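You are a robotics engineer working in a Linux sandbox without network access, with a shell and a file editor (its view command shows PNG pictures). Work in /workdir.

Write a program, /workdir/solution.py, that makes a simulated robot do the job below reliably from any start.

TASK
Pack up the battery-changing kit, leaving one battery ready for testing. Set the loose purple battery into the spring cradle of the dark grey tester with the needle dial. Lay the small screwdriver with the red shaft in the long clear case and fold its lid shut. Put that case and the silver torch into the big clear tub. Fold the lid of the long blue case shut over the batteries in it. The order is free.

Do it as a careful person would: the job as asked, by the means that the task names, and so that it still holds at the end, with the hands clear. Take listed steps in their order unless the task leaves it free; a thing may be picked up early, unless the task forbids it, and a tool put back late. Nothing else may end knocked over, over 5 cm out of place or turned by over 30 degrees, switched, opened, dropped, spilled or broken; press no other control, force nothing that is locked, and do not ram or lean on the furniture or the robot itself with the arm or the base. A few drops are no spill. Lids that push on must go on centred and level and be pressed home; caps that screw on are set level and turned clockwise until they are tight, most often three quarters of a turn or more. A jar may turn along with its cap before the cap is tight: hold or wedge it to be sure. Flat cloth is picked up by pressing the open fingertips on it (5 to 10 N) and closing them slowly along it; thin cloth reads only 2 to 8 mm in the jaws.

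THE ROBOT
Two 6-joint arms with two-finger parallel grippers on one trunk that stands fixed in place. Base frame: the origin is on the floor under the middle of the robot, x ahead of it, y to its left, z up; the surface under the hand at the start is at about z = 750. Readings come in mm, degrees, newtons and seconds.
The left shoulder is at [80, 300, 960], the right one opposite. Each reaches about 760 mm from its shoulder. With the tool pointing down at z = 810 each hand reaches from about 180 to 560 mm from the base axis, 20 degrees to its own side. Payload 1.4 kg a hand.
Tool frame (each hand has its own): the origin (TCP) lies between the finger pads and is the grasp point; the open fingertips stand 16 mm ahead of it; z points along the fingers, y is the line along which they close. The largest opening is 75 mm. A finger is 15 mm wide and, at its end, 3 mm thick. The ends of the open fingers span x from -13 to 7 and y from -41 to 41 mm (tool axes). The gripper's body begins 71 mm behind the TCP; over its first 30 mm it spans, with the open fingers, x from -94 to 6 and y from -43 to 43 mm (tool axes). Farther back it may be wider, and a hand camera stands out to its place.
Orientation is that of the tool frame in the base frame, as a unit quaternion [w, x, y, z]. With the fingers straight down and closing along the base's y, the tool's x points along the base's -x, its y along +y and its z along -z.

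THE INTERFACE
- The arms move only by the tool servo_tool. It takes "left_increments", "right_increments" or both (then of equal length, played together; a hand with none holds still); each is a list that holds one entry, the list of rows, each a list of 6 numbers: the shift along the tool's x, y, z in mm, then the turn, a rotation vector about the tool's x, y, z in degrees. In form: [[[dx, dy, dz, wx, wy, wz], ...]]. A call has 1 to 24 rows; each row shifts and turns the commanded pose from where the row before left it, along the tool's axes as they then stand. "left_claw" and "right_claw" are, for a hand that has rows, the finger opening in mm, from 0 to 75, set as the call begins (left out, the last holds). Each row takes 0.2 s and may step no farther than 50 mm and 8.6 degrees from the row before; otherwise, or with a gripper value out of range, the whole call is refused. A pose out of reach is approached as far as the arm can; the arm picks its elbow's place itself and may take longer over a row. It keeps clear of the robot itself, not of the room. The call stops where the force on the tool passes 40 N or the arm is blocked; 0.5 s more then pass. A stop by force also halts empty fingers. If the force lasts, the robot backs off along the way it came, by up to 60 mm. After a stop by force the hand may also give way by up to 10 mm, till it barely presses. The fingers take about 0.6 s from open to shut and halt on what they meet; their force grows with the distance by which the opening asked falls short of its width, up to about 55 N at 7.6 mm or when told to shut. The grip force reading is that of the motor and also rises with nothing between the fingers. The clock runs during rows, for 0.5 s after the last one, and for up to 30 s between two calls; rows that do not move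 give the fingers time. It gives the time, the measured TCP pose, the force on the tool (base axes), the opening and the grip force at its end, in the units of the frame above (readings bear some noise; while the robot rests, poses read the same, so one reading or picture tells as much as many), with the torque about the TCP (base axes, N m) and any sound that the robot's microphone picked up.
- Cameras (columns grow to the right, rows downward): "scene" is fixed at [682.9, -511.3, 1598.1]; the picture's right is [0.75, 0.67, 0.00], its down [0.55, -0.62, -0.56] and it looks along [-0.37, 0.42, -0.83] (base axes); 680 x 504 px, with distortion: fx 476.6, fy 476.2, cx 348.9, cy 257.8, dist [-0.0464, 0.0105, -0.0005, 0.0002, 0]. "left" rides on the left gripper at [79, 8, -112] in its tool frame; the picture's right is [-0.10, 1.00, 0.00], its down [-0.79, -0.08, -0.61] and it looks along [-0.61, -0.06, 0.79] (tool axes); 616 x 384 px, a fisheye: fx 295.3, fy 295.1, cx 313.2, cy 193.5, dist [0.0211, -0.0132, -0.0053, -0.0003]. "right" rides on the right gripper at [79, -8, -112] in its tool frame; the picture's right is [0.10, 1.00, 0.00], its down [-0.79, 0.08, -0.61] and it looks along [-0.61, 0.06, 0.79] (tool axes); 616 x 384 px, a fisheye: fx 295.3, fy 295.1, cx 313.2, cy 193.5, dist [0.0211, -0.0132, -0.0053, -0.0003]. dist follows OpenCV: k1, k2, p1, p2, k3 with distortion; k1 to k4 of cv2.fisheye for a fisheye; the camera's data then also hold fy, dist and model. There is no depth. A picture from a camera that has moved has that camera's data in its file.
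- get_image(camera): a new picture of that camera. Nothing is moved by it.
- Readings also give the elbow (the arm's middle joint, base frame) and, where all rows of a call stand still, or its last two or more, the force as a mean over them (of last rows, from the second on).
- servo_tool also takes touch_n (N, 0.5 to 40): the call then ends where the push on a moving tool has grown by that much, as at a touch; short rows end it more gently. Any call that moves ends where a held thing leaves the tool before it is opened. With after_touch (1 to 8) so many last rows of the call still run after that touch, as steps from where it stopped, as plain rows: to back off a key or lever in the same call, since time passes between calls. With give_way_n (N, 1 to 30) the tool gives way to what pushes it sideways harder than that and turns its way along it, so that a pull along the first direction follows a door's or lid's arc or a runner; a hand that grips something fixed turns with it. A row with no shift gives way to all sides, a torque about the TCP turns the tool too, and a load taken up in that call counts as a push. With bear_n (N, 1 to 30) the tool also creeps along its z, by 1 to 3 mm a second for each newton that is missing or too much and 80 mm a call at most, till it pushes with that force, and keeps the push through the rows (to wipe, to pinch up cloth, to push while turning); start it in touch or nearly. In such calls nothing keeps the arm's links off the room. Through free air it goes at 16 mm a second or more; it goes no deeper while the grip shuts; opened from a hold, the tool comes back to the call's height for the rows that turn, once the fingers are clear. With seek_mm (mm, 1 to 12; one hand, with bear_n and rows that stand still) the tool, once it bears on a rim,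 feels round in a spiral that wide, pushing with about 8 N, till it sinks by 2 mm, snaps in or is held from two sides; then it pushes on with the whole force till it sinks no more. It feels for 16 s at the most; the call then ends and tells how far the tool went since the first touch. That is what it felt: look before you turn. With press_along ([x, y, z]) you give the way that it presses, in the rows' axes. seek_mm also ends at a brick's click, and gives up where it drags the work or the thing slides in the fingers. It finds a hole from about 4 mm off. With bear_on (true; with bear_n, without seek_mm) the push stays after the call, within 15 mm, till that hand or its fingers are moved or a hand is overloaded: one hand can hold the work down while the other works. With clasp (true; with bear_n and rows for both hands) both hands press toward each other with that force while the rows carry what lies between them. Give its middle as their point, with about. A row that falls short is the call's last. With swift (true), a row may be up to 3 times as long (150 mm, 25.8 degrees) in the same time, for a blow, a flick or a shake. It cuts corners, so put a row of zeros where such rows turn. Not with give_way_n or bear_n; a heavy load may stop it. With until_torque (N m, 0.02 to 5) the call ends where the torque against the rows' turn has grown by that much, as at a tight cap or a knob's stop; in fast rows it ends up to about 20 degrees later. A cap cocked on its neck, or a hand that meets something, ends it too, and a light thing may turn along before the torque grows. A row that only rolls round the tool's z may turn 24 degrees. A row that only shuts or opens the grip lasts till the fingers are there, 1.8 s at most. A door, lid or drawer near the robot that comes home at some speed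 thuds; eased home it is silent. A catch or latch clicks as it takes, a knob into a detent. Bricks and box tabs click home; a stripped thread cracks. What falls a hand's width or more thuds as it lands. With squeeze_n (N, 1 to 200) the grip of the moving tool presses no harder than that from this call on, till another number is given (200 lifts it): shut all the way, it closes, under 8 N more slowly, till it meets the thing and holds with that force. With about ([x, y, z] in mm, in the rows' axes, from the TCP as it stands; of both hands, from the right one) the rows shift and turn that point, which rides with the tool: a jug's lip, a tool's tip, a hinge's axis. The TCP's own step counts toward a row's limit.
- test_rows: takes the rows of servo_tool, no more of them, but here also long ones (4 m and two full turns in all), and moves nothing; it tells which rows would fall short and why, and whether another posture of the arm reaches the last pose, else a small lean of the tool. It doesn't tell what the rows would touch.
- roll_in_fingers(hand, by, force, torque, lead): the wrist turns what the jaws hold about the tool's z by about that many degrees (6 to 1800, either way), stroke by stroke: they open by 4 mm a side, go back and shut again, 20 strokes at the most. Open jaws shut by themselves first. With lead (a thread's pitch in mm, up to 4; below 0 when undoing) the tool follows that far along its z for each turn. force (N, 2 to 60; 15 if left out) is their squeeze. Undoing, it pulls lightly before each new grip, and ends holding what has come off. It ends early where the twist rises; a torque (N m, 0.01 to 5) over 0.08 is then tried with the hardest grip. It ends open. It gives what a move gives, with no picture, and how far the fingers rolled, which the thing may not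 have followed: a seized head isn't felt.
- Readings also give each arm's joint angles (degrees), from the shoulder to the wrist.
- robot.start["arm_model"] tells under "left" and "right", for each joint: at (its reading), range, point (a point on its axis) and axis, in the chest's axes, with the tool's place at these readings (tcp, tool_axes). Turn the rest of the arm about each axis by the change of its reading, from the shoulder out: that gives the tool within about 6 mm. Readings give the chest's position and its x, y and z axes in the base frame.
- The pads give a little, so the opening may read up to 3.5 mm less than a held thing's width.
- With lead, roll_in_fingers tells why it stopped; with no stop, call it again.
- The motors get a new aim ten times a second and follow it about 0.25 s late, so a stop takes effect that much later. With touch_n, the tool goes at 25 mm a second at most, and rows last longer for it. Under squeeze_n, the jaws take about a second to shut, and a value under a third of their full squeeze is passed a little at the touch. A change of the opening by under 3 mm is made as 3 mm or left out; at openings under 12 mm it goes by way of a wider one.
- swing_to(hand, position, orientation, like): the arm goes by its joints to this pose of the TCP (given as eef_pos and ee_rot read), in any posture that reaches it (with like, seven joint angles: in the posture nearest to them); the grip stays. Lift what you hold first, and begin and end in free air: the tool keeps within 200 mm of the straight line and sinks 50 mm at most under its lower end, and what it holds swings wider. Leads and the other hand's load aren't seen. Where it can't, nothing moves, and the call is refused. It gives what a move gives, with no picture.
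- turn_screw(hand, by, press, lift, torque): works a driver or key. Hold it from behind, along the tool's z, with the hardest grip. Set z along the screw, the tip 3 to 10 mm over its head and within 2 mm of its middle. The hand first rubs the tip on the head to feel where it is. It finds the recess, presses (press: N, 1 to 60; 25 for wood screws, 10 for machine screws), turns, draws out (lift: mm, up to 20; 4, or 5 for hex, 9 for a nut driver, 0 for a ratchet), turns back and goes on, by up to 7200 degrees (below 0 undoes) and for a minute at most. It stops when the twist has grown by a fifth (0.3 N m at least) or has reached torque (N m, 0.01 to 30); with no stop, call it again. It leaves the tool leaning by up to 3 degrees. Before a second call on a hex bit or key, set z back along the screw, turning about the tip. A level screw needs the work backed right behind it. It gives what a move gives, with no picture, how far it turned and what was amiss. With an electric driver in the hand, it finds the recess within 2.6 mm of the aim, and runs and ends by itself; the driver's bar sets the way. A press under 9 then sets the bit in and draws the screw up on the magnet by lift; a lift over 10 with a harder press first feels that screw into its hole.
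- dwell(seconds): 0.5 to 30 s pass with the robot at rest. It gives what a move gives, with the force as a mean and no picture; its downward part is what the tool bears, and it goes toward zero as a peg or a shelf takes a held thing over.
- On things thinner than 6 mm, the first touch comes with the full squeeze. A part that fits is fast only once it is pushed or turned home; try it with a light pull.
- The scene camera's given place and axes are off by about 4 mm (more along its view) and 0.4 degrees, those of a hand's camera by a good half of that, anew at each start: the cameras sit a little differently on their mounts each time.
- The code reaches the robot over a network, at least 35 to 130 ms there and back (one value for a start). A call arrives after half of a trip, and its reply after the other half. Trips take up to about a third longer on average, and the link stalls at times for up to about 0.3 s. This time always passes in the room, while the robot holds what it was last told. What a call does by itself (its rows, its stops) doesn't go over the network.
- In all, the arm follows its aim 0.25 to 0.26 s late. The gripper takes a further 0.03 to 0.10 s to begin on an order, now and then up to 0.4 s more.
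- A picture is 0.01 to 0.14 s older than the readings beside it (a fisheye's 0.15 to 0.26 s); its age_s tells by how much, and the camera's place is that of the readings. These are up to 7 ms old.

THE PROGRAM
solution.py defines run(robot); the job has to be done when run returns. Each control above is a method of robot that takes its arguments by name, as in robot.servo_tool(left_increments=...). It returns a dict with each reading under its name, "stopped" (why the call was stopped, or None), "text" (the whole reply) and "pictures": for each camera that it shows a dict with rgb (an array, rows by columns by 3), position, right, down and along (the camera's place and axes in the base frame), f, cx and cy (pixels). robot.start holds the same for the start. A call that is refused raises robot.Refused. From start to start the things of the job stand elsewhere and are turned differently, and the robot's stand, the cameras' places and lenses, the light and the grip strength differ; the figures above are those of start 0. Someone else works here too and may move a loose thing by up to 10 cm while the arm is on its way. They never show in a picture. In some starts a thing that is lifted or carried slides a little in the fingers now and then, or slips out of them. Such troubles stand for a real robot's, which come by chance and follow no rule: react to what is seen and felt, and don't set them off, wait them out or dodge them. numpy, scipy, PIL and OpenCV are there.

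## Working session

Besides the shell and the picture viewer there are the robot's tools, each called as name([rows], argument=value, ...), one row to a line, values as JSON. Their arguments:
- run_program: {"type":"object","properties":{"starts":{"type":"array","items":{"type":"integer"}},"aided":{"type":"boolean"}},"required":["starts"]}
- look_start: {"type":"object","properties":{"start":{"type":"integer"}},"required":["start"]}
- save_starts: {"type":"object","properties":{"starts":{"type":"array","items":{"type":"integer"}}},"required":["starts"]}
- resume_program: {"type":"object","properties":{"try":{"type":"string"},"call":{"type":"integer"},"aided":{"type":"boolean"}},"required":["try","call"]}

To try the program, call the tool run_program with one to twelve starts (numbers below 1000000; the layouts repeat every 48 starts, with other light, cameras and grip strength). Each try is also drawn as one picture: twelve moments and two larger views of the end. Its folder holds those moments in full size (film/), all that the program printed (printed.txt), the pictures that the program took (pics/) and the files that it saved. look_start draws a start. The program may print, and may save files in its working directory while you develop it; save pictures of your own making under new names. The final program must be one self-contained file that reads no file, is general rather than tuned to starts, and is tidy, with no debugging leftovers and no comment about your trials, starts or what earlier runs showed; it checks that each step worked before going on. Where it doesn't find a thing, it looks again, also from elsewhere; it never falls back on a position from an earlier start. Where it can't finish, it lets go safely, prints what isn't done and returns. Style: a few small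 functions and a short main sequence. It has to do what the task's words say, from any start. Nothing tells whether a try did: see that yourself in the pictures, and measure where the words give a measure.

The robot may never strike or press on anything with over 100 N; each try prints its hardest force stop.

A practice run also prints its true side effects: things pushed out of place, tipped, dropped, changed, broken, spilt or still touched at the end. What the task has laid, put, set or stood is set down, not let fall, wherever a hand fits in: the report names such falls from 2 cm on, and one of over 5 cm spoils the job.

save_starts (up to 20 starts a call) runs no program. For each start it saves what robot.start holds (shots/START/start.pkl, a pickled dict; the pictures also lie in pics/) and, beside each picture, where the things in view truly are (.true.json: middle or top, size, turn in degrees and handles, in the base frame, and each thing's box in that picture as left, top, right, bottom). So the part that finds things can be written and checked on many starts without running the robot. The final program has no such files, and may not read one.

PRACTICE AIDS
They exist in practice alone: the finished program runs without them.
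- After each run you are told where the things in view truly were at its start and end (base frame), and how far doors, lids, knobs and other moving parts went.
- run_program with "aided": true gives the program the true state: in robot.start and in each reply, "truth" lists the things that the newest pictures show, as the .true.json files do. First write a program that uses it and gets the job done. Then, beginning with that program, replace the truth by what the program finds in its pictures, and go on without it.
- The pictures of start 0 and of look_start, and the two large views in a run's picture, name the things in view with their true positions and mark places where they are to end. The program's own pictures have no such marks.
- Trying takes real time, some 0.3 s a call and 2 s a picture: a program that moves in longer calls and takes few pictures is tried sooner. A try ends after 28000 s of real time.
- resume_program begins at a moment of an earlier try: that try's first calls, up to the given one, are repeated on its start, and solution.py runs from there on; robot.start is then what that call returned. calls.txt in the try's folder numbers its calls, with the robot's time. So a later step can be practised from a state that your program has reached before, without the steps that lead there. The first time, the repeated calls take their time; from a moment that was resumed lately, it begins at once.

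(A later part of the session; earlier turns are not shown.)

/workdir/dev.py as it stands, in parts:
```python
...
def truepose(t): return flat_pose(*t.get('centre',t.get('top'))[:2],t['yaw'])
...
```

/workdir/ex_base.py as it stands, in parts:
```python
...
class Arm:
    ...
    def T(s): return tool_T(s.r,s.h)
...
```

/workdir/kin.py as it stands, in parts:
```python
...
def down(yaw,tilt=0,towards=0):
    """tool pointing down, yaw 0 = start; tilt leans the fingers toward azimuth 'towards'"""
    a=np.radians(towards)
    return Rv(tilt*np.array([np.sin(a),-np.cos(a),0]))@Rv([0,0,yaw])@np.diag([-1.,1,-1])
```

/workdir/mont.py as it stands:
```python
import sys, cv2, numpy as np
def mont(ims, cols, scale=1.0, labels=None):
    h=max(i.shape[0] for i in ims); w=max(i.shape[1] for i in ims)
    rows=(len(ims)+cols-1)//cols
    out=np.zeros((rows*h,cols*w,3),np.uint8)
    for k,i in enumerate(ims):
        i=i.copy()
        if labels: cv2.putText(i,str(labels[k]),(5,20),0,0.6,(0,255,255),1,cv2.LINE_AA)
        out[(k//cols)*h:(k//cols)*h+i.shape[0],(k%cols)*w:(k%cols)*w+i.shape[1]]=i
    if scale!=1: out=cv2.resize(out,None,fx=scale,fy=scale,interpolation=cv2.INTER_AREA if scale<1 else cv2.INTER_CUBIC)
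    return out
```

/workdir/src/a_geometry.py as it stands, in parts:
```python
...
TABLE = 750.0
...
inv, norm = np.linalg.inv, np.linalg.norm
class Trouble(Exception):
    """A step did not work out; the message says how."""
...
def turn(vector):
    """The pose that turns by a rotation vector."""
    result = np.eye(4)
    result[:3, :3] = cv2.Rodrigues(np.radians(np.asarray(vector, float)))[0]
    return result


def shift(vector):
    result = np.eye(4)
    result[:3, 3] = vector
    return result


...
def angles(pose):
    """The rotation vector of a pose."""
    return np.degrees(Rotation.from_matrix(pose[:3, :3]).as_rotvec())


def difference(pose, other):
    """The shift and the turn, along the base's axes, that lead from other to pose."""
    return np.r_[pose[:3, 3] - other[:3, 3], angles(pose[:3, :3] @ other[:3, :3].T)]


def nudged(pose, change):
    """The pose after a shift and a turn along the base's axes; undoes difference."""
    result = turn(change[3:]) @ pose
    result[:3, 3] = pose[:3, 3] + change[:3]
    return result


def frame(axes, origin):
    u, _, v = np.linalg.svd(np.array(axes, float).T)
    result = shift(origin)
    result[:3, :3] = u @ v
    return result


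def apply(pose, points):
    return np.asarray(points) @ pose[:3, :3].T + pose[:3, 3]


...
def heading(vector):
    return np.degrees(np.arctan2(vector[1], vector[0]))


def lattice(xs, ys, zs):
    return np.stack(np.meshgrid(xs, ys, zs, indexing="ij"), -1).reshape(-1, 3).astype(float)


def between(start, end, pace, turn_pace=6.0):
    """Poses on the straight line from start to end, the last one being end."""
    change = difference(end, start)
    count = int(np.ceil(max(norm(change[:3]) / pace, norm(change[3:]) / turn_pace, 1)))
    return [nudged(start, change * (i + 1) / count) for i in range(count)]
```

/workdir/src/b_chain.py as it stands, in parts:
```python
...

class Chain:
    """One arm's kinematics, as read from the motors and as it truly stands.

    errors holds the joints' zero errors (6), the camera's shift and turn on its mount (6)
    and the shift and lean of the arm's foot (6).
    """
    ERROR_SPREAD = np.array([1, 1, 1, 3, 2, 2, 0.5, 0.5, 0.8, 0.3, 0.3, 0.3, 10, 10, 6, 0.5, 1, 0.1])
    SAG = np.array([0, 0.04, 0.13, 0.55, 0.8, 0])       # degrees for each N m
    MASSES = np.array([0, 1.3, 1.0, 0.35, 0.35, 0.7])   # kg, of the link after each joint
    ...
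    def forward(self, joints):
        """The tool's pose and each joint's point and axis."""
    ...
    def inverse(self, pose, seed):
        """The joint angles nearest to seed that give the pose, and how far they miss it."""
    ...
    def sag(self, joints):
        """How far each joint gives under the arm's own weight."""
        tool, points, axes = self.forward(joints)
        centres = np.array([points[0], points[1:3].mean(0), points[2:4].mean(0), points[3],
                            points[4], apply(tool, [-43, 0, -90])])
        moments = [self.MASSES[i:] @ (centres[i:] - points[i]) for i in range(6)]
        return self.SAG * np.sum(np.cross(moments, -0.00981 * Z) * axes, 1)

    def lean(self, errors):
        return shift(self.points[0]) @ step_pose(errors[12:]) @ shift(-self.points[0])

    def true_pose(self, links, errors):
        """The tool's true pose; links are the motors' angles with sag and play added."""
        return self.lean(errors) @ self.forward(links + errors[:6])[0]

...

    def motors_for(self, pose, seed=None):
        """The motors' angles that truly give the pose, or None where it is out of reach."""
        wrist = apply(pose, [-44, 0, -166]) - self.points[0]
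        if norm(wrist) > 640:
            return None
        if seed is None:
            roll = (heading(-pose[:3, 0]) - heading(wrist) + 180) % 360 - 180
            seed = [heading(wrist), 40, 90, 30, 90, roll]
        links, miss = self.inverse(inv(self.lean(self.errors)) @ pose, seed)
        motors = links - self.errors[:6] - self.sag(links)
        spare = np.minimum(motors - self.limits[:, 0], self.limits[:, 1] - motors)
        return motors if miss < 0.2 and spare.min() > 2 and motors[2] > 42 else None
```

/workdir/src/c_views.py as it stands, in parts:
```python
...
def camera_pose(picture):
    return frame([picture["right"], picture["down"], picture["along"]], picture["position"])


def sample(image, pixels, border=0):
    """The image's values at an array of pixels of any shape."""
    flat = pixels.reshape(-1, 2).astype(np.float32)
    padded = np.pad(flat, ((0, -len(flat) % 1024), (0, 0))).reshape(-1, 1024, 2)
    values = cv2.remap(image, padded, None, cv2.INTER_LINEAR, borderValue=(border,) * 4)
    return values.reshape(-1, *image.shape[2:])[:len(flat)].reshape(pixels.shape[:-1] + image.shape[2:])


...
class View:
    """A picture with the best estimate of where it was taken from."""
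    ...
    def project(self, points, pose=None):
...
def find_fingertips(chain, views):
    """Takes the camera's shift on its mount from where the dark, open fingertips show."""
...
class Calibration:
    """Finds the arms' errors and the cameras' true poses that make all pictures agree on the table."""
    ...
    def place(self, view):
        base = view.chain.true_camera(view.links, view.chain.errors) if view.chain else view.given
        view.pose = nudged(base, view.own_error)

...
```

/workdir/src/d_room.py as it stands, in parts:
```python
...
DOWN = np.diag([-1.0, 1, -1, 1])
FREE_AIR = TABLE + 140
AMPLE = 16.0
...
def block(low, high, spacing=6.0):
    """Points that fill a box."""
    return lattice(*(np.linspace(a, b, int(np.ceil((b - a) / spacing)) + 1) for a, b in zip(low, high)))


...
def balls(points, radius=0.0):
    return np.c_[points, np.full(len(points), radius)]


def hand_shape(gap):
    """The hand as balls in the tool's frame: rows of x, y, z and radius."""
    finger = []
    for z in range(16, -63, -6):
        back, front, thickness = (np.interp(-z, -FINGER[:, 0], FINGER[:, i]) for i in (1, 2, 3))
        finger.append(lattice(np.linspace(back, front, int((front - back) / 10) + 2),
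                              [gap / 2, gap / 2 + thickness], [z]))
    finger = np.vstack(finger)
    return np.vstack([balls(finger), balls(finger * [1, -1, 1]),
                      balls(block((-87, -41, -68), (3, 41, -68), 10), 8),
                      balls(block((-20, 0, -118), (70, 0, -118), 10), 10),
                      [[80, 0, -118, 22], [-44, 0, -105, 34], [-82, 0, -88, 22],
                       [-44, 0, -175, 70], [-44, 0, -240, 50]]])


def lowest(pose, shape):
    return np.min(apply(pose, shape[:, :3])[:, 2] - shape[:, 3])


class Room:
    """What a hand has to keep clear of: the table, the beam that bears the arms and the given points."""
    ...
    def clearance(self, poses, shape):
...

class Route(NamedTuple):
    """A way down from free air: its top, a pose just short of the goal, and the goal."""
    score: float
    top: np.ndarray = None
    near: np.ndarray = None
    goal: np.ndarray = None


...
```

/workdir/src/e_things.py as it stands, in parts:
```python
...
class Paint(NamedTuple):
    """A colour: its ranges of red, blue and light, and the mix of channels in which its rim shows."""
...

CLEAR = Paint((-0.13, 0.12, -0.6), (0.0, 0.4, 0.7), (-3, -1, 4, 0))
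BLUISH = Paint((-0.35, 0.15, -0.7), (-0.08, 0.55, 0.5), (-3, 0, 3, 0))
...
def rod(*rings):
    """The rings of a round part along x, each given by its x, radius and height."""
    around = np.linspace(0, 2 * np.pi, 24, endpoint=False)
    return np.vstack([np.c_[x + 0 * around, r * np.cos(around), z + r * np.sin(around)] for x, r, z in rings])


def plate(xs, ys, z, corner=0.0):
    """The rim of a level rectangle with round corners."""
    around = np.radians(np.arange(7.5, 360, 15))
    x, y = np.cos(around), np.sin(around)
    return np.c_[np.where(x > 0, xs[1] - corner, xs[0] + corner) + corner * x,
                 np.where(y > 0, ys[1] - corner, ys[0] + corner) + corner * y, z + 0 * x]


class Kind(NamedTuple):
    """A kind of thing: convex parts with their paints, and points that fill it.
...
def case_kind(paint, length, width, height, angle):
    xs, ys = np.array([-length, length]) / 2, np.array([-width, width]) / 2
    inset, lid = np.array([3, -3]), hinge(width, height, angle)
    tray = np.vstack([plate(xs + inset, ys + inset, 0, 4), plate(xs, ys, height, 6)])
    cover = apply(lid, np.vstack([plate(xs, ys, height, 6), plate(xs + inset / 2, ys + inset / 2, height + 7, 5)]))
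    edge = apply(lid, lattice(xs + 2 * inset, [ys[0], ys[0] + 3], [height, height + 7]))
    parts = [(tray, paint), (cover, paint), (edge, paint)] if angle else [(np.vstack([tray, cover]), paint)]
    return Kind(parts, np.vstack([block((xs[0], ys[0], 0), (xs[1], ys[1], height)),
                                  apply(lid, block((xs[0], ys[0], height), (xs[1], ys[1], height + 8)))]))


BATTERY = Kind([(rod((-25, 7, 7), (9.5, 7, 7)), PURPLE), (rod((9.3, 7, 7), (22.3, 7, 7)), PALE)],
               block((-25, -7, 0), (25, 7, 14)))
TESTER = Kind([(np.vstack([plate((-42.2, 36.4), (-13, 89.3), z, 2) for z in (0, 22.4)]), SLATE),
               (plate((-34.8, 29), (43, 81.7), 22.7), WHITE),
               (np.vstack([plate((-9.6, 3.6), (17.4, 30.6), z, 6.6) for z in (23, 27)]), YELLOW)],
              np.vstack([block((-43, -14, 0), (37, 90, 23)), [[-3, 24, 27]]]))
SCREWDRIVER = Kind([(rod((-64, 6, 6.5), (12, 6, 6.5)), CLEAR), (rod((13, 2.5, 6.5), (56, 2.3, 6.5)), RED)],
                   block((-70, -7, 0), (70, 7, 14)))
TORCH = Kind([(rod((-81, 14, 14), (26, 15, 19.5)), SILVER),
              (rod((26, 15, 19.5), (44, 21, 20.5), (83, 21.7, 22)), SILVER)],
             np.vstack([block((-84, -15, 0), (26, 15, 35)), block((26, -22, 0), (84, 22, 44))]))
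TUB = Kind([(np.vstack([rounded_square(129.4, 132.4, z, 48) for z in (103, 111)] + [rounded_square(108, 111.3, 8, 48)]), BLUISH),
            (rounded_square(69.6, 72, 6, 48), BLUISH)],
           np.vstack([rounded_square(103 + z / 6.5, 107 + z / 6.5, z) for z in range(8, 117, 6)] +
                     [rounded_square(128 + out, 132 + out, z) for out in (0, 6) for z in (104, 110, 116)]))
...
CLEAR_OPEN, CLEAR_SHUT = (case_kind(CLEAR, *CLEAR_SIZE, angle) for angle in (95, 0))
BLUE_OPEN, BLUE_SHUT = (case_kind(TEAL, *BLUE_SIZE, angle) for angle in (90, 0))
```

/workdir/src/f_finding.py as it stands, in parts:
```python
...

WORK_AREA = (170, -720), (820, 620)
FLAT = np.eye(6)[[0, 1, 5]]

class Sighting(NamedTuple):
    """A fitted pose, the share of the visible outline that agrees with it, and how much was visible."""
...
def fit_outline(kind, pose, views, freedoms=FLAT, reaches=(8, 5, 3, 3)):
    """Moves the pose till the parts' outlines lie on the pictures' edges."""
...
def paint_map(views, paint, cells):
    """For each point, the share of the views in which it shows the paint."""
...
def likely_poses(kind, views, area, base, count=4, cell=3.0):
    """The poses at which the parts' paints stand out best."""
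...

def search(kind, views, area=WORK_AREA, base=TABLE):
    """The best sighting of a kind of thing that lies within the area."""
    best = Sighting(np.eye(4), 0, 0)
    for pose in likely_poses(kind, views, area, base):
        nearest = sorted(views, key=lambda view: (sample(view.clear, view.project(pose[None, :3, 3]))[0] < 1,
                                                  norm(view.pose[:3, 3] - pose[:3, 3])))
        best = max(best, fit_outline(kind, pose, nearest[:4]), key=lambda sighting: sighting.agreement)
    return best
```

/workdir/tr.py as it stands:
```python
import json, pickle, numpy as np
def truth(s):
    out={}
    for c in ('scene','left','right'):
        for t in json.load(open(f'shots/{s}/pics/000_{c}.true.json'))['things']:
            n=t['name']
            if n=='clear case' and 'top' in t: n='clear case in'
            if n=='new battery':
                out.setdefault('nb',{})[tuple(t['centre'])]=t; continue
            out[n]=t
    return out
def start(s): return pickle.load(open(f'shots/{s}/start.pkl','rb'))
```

```bash
cd /workdir; python3 - <<'E'
p='src/b_chain.py'; s=open(p).read()
old=s[s.index("    def motors_for"):]
new='''    def motors_for(self, pose, seed=None):
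        """The motors' angles that truly give the pose, and how far they miss it."""
        if seed is None:
            bearing = heading(apply(pose, WRIST) - self.points[0])
            seed = [bearing, 40, 90, 30, 90, (heading(-pose[:3, 0]) - bearing + 180) % 360 - 180]
        links, miss = self.inverse(inv(self.lean(self.errors)) @ pose, seed)
        return links - self.errors[:6] - self.sag(links), miss

    def reaches(self, pose):
        """The motors' angles for a pose that leaves the elbow bent and no joint at its end, else None."""
        wrist = apply(pose, WRIST) - self.points[0]
        outward, across = level(wrist), np.cross(Z, level(wrist))
        last_link = pose[:3, 2] - across * (across @ pose[:3, 2])
        if norm(wrist - 74 * last_link / norm(last_link) - 20 * outward - 41 * Z) > 515:
            return None
        motors, miss = self.motors_for(pose)
        spare = np.minimum(motors - self.limits[:, 0], self.limits[:, 1] - motors)
        return motors if miss < 0.2 and spare.min() > 4 and motors[2] > 42 else None
'''
s=s.replace(old,new).replace("class Chain:","WRIST = np.array([-44, 0, -166])\n\n\nclass Chain:")
open(p,'w').write(s)
p='src/a_geometry.py'; s=open(p).read()
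s=s.replace('''def lattice(''','''def level(vector):
    """The level unit vector that has the vector's heading."""
    return np.append(vector[:2] / norm(vector[:2]), 0)


def lattice(''')
open(p,'w').write(s)

p='src/d_room.py'; s=open(p).read()
s=s.replace('''                       [-44, 0, -175, 70], [-44, 0, -240, 50]]])''','''                       [-44, 0, -165, 40], [-44, 0, -235, 48]]])''')
old=s[s.index("class Route"):]
new='''def raised(pose, shape, floor):
    """The pose, lifted as far as it takes to keep the shape above a floor."""
    return shift(max(0, floor - lowest(pose, shape)) * Z) @ pose


def leaning(chain, position, yaw, lean):
    """A pose with the fingers down, but leaning away from the arm's foot."""
    outward = level(position - chain.points[0])
    return shift(position) @ turn(lean * np.cross(outward, Z)) @ turn(yaw * Z) @ DOWN


class Route(NamedTuple):
    """A way down from free air: its top, a pose just short of the goal, and the goal."""
    cost: float = np.inf
    top: np.ndarray = None
    near: np.ndarray = None
    goal: np.ndarray = None


def crowding(clearance):
    """What it costs to pass things so closely."""
    return 40 / min(clearance, AMPLE) - 40 / AMPLE if clearance > 1.5 else np.inf


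def route_to(chain, goal, shape, room, budget=np.inf):
    """The roomiest way down to a pose; its last leg runs along the fingers."""
    best, near = Route(), goal @ shift(-32 * Z)
    motors = chain.reaches(goal) if crowding(room.clearance([goal], shape)) < budget else None
    if motors is None or chain.reaches(near) is None:
        return best
    shape = np.vstack([shape, balls([apply(inv(goal), chain.forward(motors)[1][4])], 48)])
    least = crowding(room.clearance(between(near, goal, 8), shape))
    outward = level(goal[:3, 3] - chain.points[0])
    for back, tip in ((0, 0), (30, 0), (0, 12), (30, 12), (70, 0), (70, 12), (0, 24), (-30, 0)):
        if least >= min(budget, best.cost):
            break
        top = raised(nudged(near, np.r_[-back * outward, tip * np.cross(outward, Z)]), shape, FREE_AIR)
        if chain.reaches(top) is not None:
            cost = max(least, crowding(room.clearance(between(top, near, 9), shape)))
            best = Route(cost, top, near, goal) if cost < best.cost else best
    return best


def cheapest(options, rate, budget=np.inf):
    """The best outcome of rate(option, budget left) over (cost, option) pairs, that cost added; or None."""
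    best = None
    for cost, option in sorted(options, key=lambda pair: pair[0]):
        if cost + 0.3 >= budget:
            break
        outcome = rate(option, budget - cost)
        if outcome and outcome.cost + cost < budget:
            budget = outcome.cost + cost
            best = outcome._replace(cost=budget)
    return best
'''
s=s.replace(old,new)
open(p,'w').write(s)

p='src/e_things.py'; s=open(p).read()
s=s.replace('''def plate(''','''def rod_bulk(*rings):
    """Points all over such a round part."""
    xs, radii, heights = np.transpose(rings)
    return rod(*((x, np.interp(x, xs, radii), np.interp(x, xs, heights)) for x in np.arange(xs[0], xs[-1] + 1, 6)))[::2]


def plate(''')
s=s.replace('''    return Kind(parts, np.vstack([block((xs[0], ys[0], 0), (xs[1], ys[1], height)),
                                  apply(lid, block((xs[0], ys[0], height), (xs[1], ys[1], height + 8)))]))''',
'''    walls = block((xs[0], ys[0], 0), (xs[1], ys[1], height))
    walls = walls[(abs(walls[:, 0]) > xs[1] - 1) | (abs(walls[:, 1]) > ys[1] - 1)]
    return Kind(parts, np.vstack([walls, apply(lid, block((xs[0], ys[0], height), (xs[1], ys[1], height + 7), 7))]))''')
s=s.replace("block((-25, -7, 0), (25, 7, 14)))","rod_bulk((-24, 7, 7), (24, 7, 7)))")
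s=s.replace("block((-70, -7, 0), (70, 7, 14)))","rod_bulk((-69, 6.5, 6.5), (12, 6.5, 6.5), (15, 3, 6.5), (69, 3, 6.5)))")
s=s.replace("np.vstack([block((-84, -15, 0), (26, 15, 35)), block((26, -22, 0), (84, 22, 44))]))","rod_bulk((-84, 14, 14), (26, 15, 19.5), (44, 21, 21), (84, 22, 22)))")
open(p,'w').write(s)

p='src/f_finding.py'; s=open(p).read()
s=s.replace('WORK_AREA = (170, -720), (820, 620)\n','')
old=s[s.index("def search("):]
new='''def search(kind, views, area, base=TABLE, hints=()):
    """The best sighting of a kind of thing that lies within the area or at one of the hinted poses."""
    best = Sighting(np.eye(4), 0, 0)
    for pose in [*hints, *likely_poses(kind, views, area, base)]:
        nearest = sorted(views, key=lambda view: (sample(view.clear, view.project(pose[None, :3, 3]))[0] < 1,
                                                  norm(view.pose[:3, 3] - pose[:3, 3])))
        sighting = fit_outline(kind, pose, nearest[:4])
        if sighting.visible > 0.3 and sighting.agreement > best.agreement + 0.02:
            best = sighting
    return best


def work_area(views):
    """The part of the table in which things may lie, from its near edge on."""
    xs = np.arange(150, 400, 3.0)
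    wood = paint_map(views, WOOD, lattice(xs, np.arange(-500, 500, 10), [TABLE]).reshape(len(xs), -1, 3)).mean(1)
    edge = xs[np.argmax(wood > 0.5 * wood.max())]
    return np.array([[edge, -720], [edge + 600, 620]])
'''
s=s.replace(old,new)
open(p,'w').write(s)
p='src/e_things.py'; s=open(p).read()
s=s.replace("CLEAR = Paint(","WOOD = Paint((-0.16, -0.4, -1.3), (0.16, 0.12, 0.6), ())\nCLEAR = Paint(")
open(p,'w').write(s)
E
cat > src/g_arm.py <<'E'
# ---------------------------------------------------------------- moving an arm

class Arm:
    """Moves one hand to true poses, making up for the friction in its soft joints."""
    FRICTION = np.array([0.12, 0.6, 0.45, 0.3, 0.3, 0.3])       # degrees that a joint trails its aim

    def __init__(self, robot, side):
        self.robot, self.side, self.chain = robot, side, Chain(robot.start, side)
        self.note(robot.start)
        self.aim, self.load = self.motors, np.zeros((0, 4))
        self.way_out = [shift(40 * Z) @ self.pose]

    def note(self, reply):
        w, *xyz = reply[f"{self.side}_ee_rot"]
        pose = frame(Rotation.from_quat([*xyz, w]).as_matrix().T, reply[f"{self.side}_eef_pos"])
        self.motors = self.chain.inverse(pose, np.array(reply[f"{self.side}_joint angles"])[self.chain.used])[0]
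        self.gap, self.force = reply[f"{self.side}_finger_gap"], np.array(reply[f"{self.side}_contact_force"])
        self.reply = reply

    @property
    def links(self):
        return self.motors + self.chain.sag(self.motors) - self.chain.PLAY * np.tanh((self.aim - self.motors) / 0.1)

    @property
    def pose(self):
        return self.chain.true_pose(self.links, self.chain.errors)

    def rows(self, start, end):
        step = inv(self.chain.forward(start)[0]) @ self.chain.forward(end)[0]
        if norm(step[:3, 3]) < 49 and norm(angles(step)) < 8.5:
            return [np.r_[step[:3, 3], angles(step)].tolist()]
        return self.rows(start, (start + end) / 2) + self.rows((start + end) / 2, end)

    def send(self, aims, claw=None, **options):
        rows = [row for start, end in zip([self.aim, *aims], aims) for row in self.rows(start, end)]
        if claw is not None:
            options[f"{self.side}_claw"] = float(claw)
        for first in range(0, len(rows), 24):
            self.note(self.robot.servo_tool(**{f"{self.side}_increments": [rows[first:first + 24]]}, **options))
            if self.reply["stopped"]:
                self.aim = self.motors
                raise Trouble(f"the {self.side} arm stopped: {self.reply['stopped']}")
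        self.aim = aims[-1]

    def drive(self, targets, rest=0, **options):
        """Takes the motors through the targets, aiming ahead of them by their friction."""
        lag, aims = np.clip(self.aim - self.motors, -2 * self.FRICTION, 2 * self.FRICTION), []
        for start, end in zip([self.motors, *targets], targets):
            lag = np.clip(lag + 4 * (end - start), np.minimum(lag, -self.FRICTION), np.maximum(lag, self.FRICTION))
            aims.append(end + lag)
        self.send(aims + aims[-1:] * rest, **options)

    def follow(self, poses, **options):
        targets = [self.motors]
        for pose in poses:
            targets.append(self.chain.motors_for(pose, targets[-1])[0])
        self.drive(targets[1:], **options)

    def slide(self, goal, pace=20, **options):
        """Goes straight to a pose; pace is the length of a row."""
        self.follow(between(self.pose, goal, pace), **options)

    def settle(self, goal, tolerance=1.2, tries=4):
        """Corrects what is left of the way to a pose, and gives the miss that remains."""
        for _ in range(tries):
            miss = difference(goal, self.pose)
            if norm(miss[:3]) < tolerance and norm(miss[3:]) < 1.2:
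                break
            self.follow([goal])
        return norm(difference(goal, self.pose)[:3])

    def travel(self, goal, **options):
        """Swings through free air to a pose, lifting the shoulder on the way if the hand would dip."""
        self.withdraw()
        end, shape = self.chain.motors_for(goal)[0], np.vstack([hand_shape(75), self.load])

        def path(shares, lift):
            return self.motors + np.outer(shares, end - self.motors) - np.outer(np.sin(np.pi * shares), [0, lift, 0, 0, 0, 0])

        for lift in range(0, 30, 3):
            poses = [self.chain.true_pose(q + self.chain.sag(q), self.chain.errors) for q in path(np.linspace(0, 1, 11), lift)]
            heights = [lowest(pose, shape) for pose in poses]
            if min(heights) > min(FREE_AIR, heights[0], heights[-1]) - 5:
                break
        steps = np.array([difference(*pair) for pair in zip(poses, poses[1:])])
        count = int(10 * max(norm(steps[:, :3], axis=1).max() / 42, norm(steps[:, 3:], axis=1).max() / 8)) + 1
        paces = np.cumsum([0.4] + [1] * count + [0.4])
        self.drive(path(paces / paces[-1], lift), rest=2, **options)
        if norm(difference(goal, self.pose)[:3]) > 30:
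            raise Trouble(f"the {self.side} arm fell short of a pose")

    def withdraw(self):
        """Goes back up to free air the way it came down."""
        if self.way_out:
            stations, self.way_out = [self.pose] + self.way_out, []
            self.follow([pose for leg, pace in zip(zip(stations, stations[1:]), (12, 25, 25)) for pose in between(*leg, pace)])

    def set_jaws(self, opening, **options):
        self.send([self.aim], claw=opening, **options)
E
cat > t21.py <<'E'
from dev import *
st=start(0); k=Chain(st,'left')
bad=0;n=0;t=time.time()
rng=np.random.default_rng(0)
for i in range(1500):
    p=leaning(k,np.array([rng.uniform(200,750),rng.uniform(-100,500),rng.uniform(760,950)]),rng.uniform(-130,130),rng.uniform(-20,45))@turn([rng.normal()*10,0,0])
    a=k.reaches(p) is not None; m,miss=k.motors_for(p); spare = np.minimum(m - k.limits[:, 0], k.limits[:, 1] - m); b=miss<.2 and spare.min()>4 and m[2]>42
    bad+=a!=b; n+=a
print(bad,n,time.time()-t)
E
python3 t21.py
```

```text
0 764 5.612929105758667
```

```bash
cd /workdir; python3 - <<'E'
p='src/e_things.py'; s=open(p).read()
s=s.replace("np.vstack([block((-43, -14, 0), (37, 90, 23)), [[-3, 24, 27]]]))","np.vstack([block((-43, 14, 0), (37, 90, 22.5)), block((-43, -14, 0), (-32, 14, 22.5)),\n                         block((26, -14, 0), (37, 14, 24)), plate((-9.6, 3.6), (17.4, 30.6), 27, 6.6)]))")
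open(p,'w').write(s)
p='src/f_finding.py'; s=open(p).read()
old=s[s.index("def search("):s.index("def work_area")]
new='''def search(kind, views, area, base, hints=()):
    """The best sighting of a kind of thing that lies at one of the hinted poses or else within the area."""
    best = Sighting(np.eye(4), 0, 0)
    for pose in itertools.chain(hints, likely_poses(kind, views, area, base)):
        nearest = sorted(views, key=lambda view: (sample(view.clear, view.project(pose[None, :3, 3]))[0] < 1,
                                                  norm(view.pose[:3, 3] - pose[:3, 3])))
        sighting = fit_outline(kind, pose, nearest[:4])
        if sighting.visible > 0.3 and sighting.agreement > best.agreement + (0.05 if hints else 0):
            best = sighting
        if hints and best.agreement > 0.88:
            break
    return best


'''
s=s.replace(old,new)
open(p,'w').write(s)
E
cat > src/h_bench.py <<'E'
# ---------------------------------------------------------------- the bench: both arms and the things

class Grasp(NamedTuple):
    """How a thing is taken across its length."""
    stations: tuple     # where along it
    height: float       # of the gripped line above its underside
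    depth: float        # how far ahead of the TCP that line lies
    width: float
    opening: float      # of the jaws round it
    rolls: tuple        # how far the hand may lean sideways as it picks


class Thing:
    def __init__(self, name, kind, sure, grasp=None):
        self.name, self.kind, self.sure, self.grasp = name, kind, sure, grasp
        self.pose, self.base = None, TABLE

    def find(self, views, area, hints=()):
        """Takes over the best sighting if it is sure enough, and tells whether it was."""
        sighting = search(self.kind, views, area, self.base, hints)
        if sighting.agreement >= self.sure:
            self.pose = sighting.pose
        return sighting.agreement >= self.sure

    def surroundings(self):
        reach = 115 + np.ptp(self.kind.bulk[:, 0]) / 2
        return self.pose[:2, 3] - reach, self.pose[:2, 3] + reach

    def points(self):
        return apply(self.pose, self.kind.bulk)


class Bench:
    # For the left hand: x, y, z, yaw and lean. It waits at the last.
    LOOKOUTS = ((250, 280, 990, 0, -25), (330, 70, 970, 25, -10), (480, 110, 960, -25, 0),
                (520, 330, 950, -75, 15), (370, 470, 960, -20, -10), (180, 600, 930, 70, 0))

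    def __init__(self, robot):
        self.robot, self.arms = robot, [Arm(robot, side) for side in ("left", "right")]
        self.screwdriver = Thing("screwdriver", SCREWDRIVER, 0.5, Grasp((-15,), 6.5, 11, 13, 28, (0, 10, 20)))
        self.torch = Thing("torch", TORCH, 0.4, Grasp((-20,), 17, 3, 30, 48, (0, 12, 24)))
        self.battery = Thing("battery", BATTERY, 0.55, Grasp((-3,), 7, 12, 14, 25, (0, 10, 20, 30)))
        self.clear_case = Thing("clear case", CLEAR_OPEN, 0.5, Grasp((0, -25, 25), 14, 5, 68, 75, (0,)))
        self.blue_case = Thing("blue case", BLUE_OPEN, 0.5)
        self.tester = Thing("tester", TESTER, 0.55)
        self.tub = Thing("tub", TUB, 0.45)
        self.things = [value for value in vars(self).values() if isinstance(value, Thing)]
        self.calibration = self.area = self.at_work = None

    def survey(self):
        """Shows the table to both hands' cameras, calibrates the arms on these pictures and finds the things."""
        views = []
        for arm in self.arms[::-1]:
            own = [View(self.robot.start["pictures"][arm.side], arm.chain, arm.links)]
            for lookout in self.LOOKOUTS:
                self.go_to_lookout(arm, lookout)
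                own.append(self.picture(arm))
            find_fingertips(arm.chain, own)
            views += own[:-1]
        views.append(self.picture())
        self.calibration = Calibration([arm.chain for arm in self.arms], views)
        self.area = work_area(views)
        for thing in self.things:
            thing.find(views, self.area)

    def go_to_lookout(self, arm, lookout):
        x, y, z, yaw, lean = lookout
        mirror = 1 if arm.side == "left" else -1
        arm.travel(leaning(arm.chain, np.array([x, mirror * y, z]), mirror * yaw, lean))

    def use(self, arm):
        """Gets the other arm out of the way."""
        if self.at_work not in (arm, None):
            self.go_to_lookout(self.at_work, self.LOOKOUTS[-1])
        self.at_work = arm

    def picture(self, arm=None):
        camera = arm.side if arm else "scene"
        picture = self.robot.get_image(camera=camera)["pictures"][camera]
        if not arm:
            return View(picture)
        arm.motors = arm.chain.inverse(camera_pose(picture) @ inv(arm.chain.mount), arm.motors)[0]
        return View(picture, arm.chain, arm.links, arm.gap)

    def look(self, arm=None):
        view = self.picture(arm)
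        self.calibration.add(view)
        return view

    def confirm(self, thing, view):
        """Checks that a thing is still about where it was, and gives the small correction of its pose."""
        before, points = thing.pose, thing.points()
        if not thing.find([view], thing.surroundings(), [before]):
            raise Trouble(f"the {thing.name} is not to be seen where it was")
        if norm(thing.points() - points, axis=1).max() > 15:
            raise Trouble(f"the {thing.name} has been moved")
        return thing.pose @ inv(before)

    def room(self, *without):
        return Room([thing.points() for thing in self.things if thing.pose is not None and thing not in without])
E
cat > src/i_carry.py <<'E'
# ---------------------------------------------------------------- picking and placing

class Plan(NamedTuple):
    """A hold is the pose, in the tool's frame, of the thing's gripped line."""
    cost: float
    arm: Arm
    hold: np.ndarray
    route: Route


class Spots(NamedTuple):
    """Where a thing may be laid: (cost, pose) pairs, the height of the floor there, and the room round it."""
    poses: list
    floor: float
    room: Room


def both_ways(values):
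    return sorted({sign * value for value in values for sign in (1, -1)})


def holds(grasp):
    """The ways to hold a thing, as (cost, hold) pairs."""
    return [(abs(x - grasp.stations[0]) / 15 + (pitch / 18) ** 2,
             shift(grasp.depth * Z) @ inv(shift(x * X) @ turn(pitch * Y) @ turn(flip * Z) @ DOWN))
            for x in grasp.stations for flip in (0, 180) for pitch in both_ways((0, 12, 22, 32, 42))]


def load_shape(thing, hold):
    return balls(apply(hold @ shift(-thing.grasp.height * Z), thing.kind.bulk))


def tool_at(thing, pose, hold, roll):
    """The tool's pose with the held thing at a pose and the hand leaning sideways by roll."""
    return pose @ shift(thing.grasp.height * Z) @ turn(roll * X) @ inv(hold)


def pick_route(arm, thing, hold, room, budget=np.inf):
    hand, shut = hand_shape(thing.grasp.opening), hand_shape(thing.grasp.width + 2)

    def rate(roll, budget):
        goal = raised(tool_at(thing, thing.pose, hold, roll), shut, thing.base + 1)
        return route_to(arm.chain, goal, hand, room, budget)

    return cheapest([((roll / 12) ** 2, roll) for roll in both_ways(thing.grasp.rolls)], rate, budget)


def place_route(arm, thing, hold, spots, budget=np.inf):
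    hand, load = hand_shape(min(thing.grasp.opening, thing.grasp.width + 10)), load_shape(thing, hold)
    brushing = np.vstack([hand, balls(load[:, :3].mean(0) + 0.94 * (load[:, :3] - load[:, :3].mean(0)))])

    def rate(option, budget):
        goal = raised(tool_at(thing, option[0], hold, option[1]), np.vstack([hand, load]), spots.floor)
        return route_to(arm.chain, goal, brushing, spots.room, budget)

    ease = 12 if thing.grasp.rolls == (0,) else 25
    return cheapest([(cost + (roll / ease) ** 2, (pose, roll)) for cost, pose in spots.poses
                     for roll in both_ways((0, 10, 20, 28, 36))], rate, budget)


def plan_carry(bench, thing, place, budget=40):
    """The best arm, hold and way to pick a thing; place(arm, hold, budget) gives the route for laying it down."""
    room = bench.room(thing)

    def rate(option, budget):
        pick = pick_route(option[0], thing, option[1], room, budget)
        then = pick and place(*option, budget - pick.cost)
        return then and Plan(pick.cost + then.cost, *option, pick)

    return cheapest([(cost, (arm, hold)) for arm in bench.arms for cost, hold in holds(thing.grasp)], rate, budget)
E
cat > t22.py <<'E'
from dev import *
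class R: pass
def bench_for(s):
    r=R(); r.start=start(s); b=Bench(r); T=truth(s)
    for th,n in zip(b.things,('small screwdriver','torch','doubtful battery','clear case','blue case','tester cradle','clear plastic tub')): th.pose=truepose(T[n])
    for a in b.arms: a.chain.errors[16]=-1
    return b
def desc(p,th):
    if not p: return 'NONE'
    z=p.hold[:3,:3].T@Z
    return '%s %4.1f (pick %4.1f) pitch %3.0f'%(p.arm.side[0],p.cost,p.route.cost,np.degrees(np.arcsin(p.hold[2,0])))
if __name__=='__main__':
  for s in range(int(sys.argv[1]),48,2):
    b=bench_for(s); t=time.time(); out='%2d'%s
    th=b.screwdriver; c=b.clear_case
    sp=Spots([(abs(y+8)/8,c.pose@shift([0,y,4])@turn(a*Z)) for y in (-8,-14) for a in (0,180)],TABLE+4,b.room(th))
    p=plan_carry(b,th,lambda a,h,bu:place_route(a,th,h,sp,bu)); out+=' SD '+desc(p,th)+' %.1fs |'%(time.time()-t); t=time.time()
    th.pose=None; c.kind=CLEAR_SHUT; to=b.torch; res=[]
    for side in (0,90,180,270):
        F=b.tub.pose@shift(7*Z)@turn(side*Z)
        sp=Spots([(0,F@shift([0,-12,0])@turn(a*Z)) for a in (0,180)],TABLE+7,b.room(c))
        p=plan_carry(b,c,lambda a,h,bu:place_route(a,c,h,sp,bu))
        keep=c.pose; c.pose=sp.poses[0][1]
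        sp=Spots([(0,F@shift([0,y,0])@turn(a*Z)) for y in (55,) for a in (0,180)],TABLE+7,b.room(to))
        q=plan_carry(b,to,lambda a,h,bu:place_route(a,to,h,sp,bu)); c.pose=keep
        res.append(((p.cost if p else 99)+(q.cost if q else 99),side,p,q))
    r=min(res,key=lambda r:r[0]); out+=' side %3d CASE '%r[1]+desc(r[2],c)+' | TORCH '+desc(r[3],to)+' %.1fs'%(time.time()-t)
    print(out,flush=True)
E
(OMP_NUM_THREADS=1 OPENBLAS_NUM_THREADS=1 timeout 500 python3 t22.py 0 > o1.txt 2>&1 & OMP_NUM_THREADS=1 OPENBLAS_NUM_THREADS=1 timeout 500 python3 t22.py 1 > o2.txt 2>&1; wait); sort -n o1.txt o2.txt
```

```text
 0 SD l  3.8 (pick  0.4) pitch   0 0.5s | side  90 CASE NONE | TORCH r 10.8 (pick  1.9) pitch -12 9.2s
 1 SD l  4.1 (pick  0.6) pitch   0 0.2s | side 270 CASE l  2.6 (pick  0.0) pitch   0 | TORCH r  6.9 (pick  2.4) pitch   0 5.8s
 2 SD l  3.5 (pick  0.0) pitch   0 0.4s | side   0 CASE NONE | TORCH NONE 12.0s
 3 SD l  3.5 (pick  0.0) pitch   0 0.4s | side   0 CASE NONE | TORCH r  8.7 (pick  0.0) pitch -12 12.0s
 4 SD r  3.9 (pick  0.0) pitch -12 0.5s | side   0 CASE NONE | TORCH NONE 6.1s
 5 SD l  3.5 (pick  0.0) pitch   0 0.3s | side   0 CASE l  8.9 (pick  0.0) pitch   0 | TORCH NONE 7.0s
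 6 SD l  3.5 (pick  0.0) pitch   0 0.4s | side  90 CASE NONE | TORCH r  8.9 (pick  0.0) pitch -12 12.3s
 7 SD l  3.5 (pick  0.0) pitch   0 0.4s | side 270 CASE l  6.5 (pick  0.0) pitch   0 | TORCH r  4.5 (pick  0.0) pitch   0 6.9s
 8 SD l 24.8 (pick 19.4) pitch  12 0.3s | side 270 CASE l  4.8 (pick  0.0) pitch   0 | TORCH NONE 8.4s
 9 SD l  3.5 (pick  0.0) pitch   0 0.3s | side 270 CASE l  2.6 (pick  0.0) pitch   0 | TORCH l  5.5 (pick  1.0) pitch   0 6.5s
10 SD l  3.7 (pick  0.2) pitch   0 0.2s | side 270 CASE NONE | TORCH r 12.9 (pick  4.0) pitch -12 8.3s
11 SD l  3.5 (pick  0.0) pitch   0 0.5s | side 270 CASE NONE | TORCH r  8.9 (pick  0.0) pitch -12 11.3s
12 SD l  3.5 (pick  0.0) pitch   0 0.3s | side 270 CASE l  6.8 (pick  0.0) pitch   0 | TORCH r  5.5 (pick  1.0) pitch   0 7.2s
13 SD l  3.5 (pick  0.0) pitch   0 0.5s | side 270 CASE NONE | TORCH r  4.5 (pick  0.0) pitch   0 6.4s
14 SD l  3.5 (pick  0.0) pitch   0 0.5s | side 270 CASE NONE | TORCH r  4.5 (pick  0.0) pitch   0 12.8s
15 SD l  3.5 (pick  0.0) pitch   0 0.4s | side 270 CASE NONE | TORCH r  8.9 (pick  0.0) pitch -12 10.9s
16 SD l  6.5 (pick  3.0) pitch   0 0.3s | side 270 CASE l  9.2 (pick  0.0) pitch   0 | TORCH r  9.9 (pick  1.1) pitch -12 12.2s
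17 SD l  3.5 (pick  0.0) pitch   0 0.4s | side   0 CASE NONE | TORCH r  5.3 (pick  0.8) pitch   0 7.6s
18 SD l  4.4 (pick  0.9) pitch   0 0.3s | side  90 CASE NONE | TORCH r  8.9 (pick  0.0) pitch -12 8.6s
19 SD l 11.2 (pick  2.3) pitch   0 0.4s | side 270 CASE l  6.8 (pick  2.5) pitch   0 | TORCH l  6.9 (pick  2.3) pitch   0 6.7s
20 SD l  3.9 (pick  0.0) pitch -12 0.5s | side   0 CASE NONE | TORCH NONE 6.0s
21 SD l  3.5 (pick  0.0) pitch   0 0.5s | side  90 CASE l  9.2 (pick  0.0) pitch   0 | TORCH r 15.1 (pick  5.3) pitch -12 9.5s
22 SD l  5.4 (pick  1.9) pitch   0 0.4s | side  90 CASE r  2.6 (pick  0.0) pitch   0 | TORCH r 10.3 (pick  1.4) pitch -12 4.9s
23 SD l  3.5 (pick  0.0) pitch   0 0.4s | side 180 CASE l 12.8 (pick  0.0) pitch   0 | TORCH r 11.3 (pick  1.0) pitch -12 7.8s
24 SD l  3.5 (pick  0.0) pitch   0 0.5s | side  90 CASE r 13.7 (pick  0.0) pitch -12 | TORCH r  4.5 (pick  0.0) pitch   0 8.9s
25 SD l  5.1 (pick  1.6) pitch   0 0.3s | side  90 CASE r 14.7 (pick  1.1) pitch -12 | TORCH r  9.9 (pick  1.0) pitch -12 8.4s
26 SD l  3.5 (pick  0.0) pitch   0 0.4s | side 270 CASE l 25.6 (pick  0.0) pitch  22 | TORCH r 18.4 (pick  1.0) pitch -12 7.8s
27 SD l  6.1 (pick  1.4) pitch -22 0.3s | side  90 CASE l 11.2 (pick  0.0) pitch  12 | TORCH r  4.5 (pick  0.0) pitch   0 8.1s
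28 SD l  3.5 (pick  0.0) pitch   0 0.4s | side 180 CASE l 15.9 (pick  0.0) pitch   0 | TORCH r 11.5 (pick  0.0) pitch   0 7.7s
29 SD l  4.1 (pick  0.6) pitch   0 0.3s | side  90 CASE l  2.6 (pick  0.0) pitch   0 | TORCH l  6.9 (pick  2.3) pitch   0 5.4s
30 SD l  3.5 (pick  0.0) pitch   0 0.4s | side  90 CASE l 13.7 (pick  0.0) pitch   0 | TORCH r  8.9 (pick  0.0) pitch -12 12.1s
31 SD l  3.5 (pick  0.0) pitch   0 0.3s | side 180 CASE l 34.3 (pick  0.0) pitch   0 | TORCH r 21.3 (pick  0.0) pitch -12 11.3s
32 SD l 13.0 (pick  9.1) pitch  12 0.3s | side 180 CASE NONE | TORCH r  8.2 (pick  3.7) pitch   0 7.6s
33 SD l  3.9 (pick  0.0) pitch  12 0.3s | side 270 CASE NONE | TORCH r  4.5 (pick  0.0) pitch   0 7.2s
34 SD l  3.5 (pick  0.0) pitch   0 0.4s | side 270 CASE l  4.8 (pick  0.0) pitch   0 | TORCH r  5.5 (pick  1.0) pitch   0 7.6s
35 SD l  3.5 (pick  0.0) pitch   0 0.4s | side 270 CASE l  9.2 (pick  0.0) pitch   0 | TORCH r  9.9 (pick  1.0) pitch -12 8.8s
36 SD l  3.5 (pick  0.0) pitch   0 0.6s | side  90 CASE l 25.6 (pick  0.0) pitch  22 | TORCH r 11.6 (pick  2.8) pitch -12 12.9s
37 SD l  3.5 (pick  0.0) pitch   0 0.4s | side  90 CASE NONE | TORCH r  8.9 (pick  0.0) pitch -12 9.4s
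38 SD l  3.9 (pick  0.4) pitch   0 0.3s | side 180 CASE NONE | TORCH r 10.3 (pick  0.0) pitch -12 6.2s
39 SD l  3.5 (pick  0.0) pitch   0 0.4s | side 270 CASE l  4.8 (pick  0.0) pitch   0 | TORCH l  9.8 (pick  0.0) pitch -12 6.1s
40 SD l  3.7 (pick  0.2) pitch   0 0.4s | side 180 CASE l 15.9 (pick  0.0) pitch   0 | TORCH r 11.3 (pick  1.0) pitch -12 7.9s
41 SD l  3.5 (pick  0.0) pitch   0 0.4s | side 180 CASE l 12.9 (pick  0.0) pitch   0 | TORCH r 12.7 (pick  2.4) pitch -12 10.1s
42 SD r 16.1 (pick  0.0) pitch -42 0.9s | side  90 CASE NONE | TORCH r  8.9 (pick  0.0) pitch -12 3.5s
43 SD l  6.7 (pick  2.8) pitch -12 0.4s | side  90 CASE l  6.8 (pick  0.0) pitch   0 | TORCH r  9.9 (pick  1.0) pitch -12 7.9s
44 SD l  3.5 (pick  0.0) pitch   0 0.6s | side  90 CASE l 13.7 (pick  0.0) pitch   0 | TORCH r  4.5 (pick  0.0) pitch   0 10.0s
45 SD l  9.2 (pick  1.7) pitch -32 0.5s | side  90 CASE l 13.7 (pick  0.0) pitch   0 | TORCH r  8.9 (pick  0.0) pitch -12 12.9s
46 SD l  3.5 (pick  0.0) pitch   0 0.2s | side   0 CASE l 11.1 (pick  0.0) pitch   0 | TORCH r 11.1 (pick  0.7) pitch -12 7.7s
47 SD l  3.5 (pick  0.0) pitch   0 0.5s | side  90 CASE NONE | TORCH r 11.8 (pick  3.0) pitch -12 11.4s
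```

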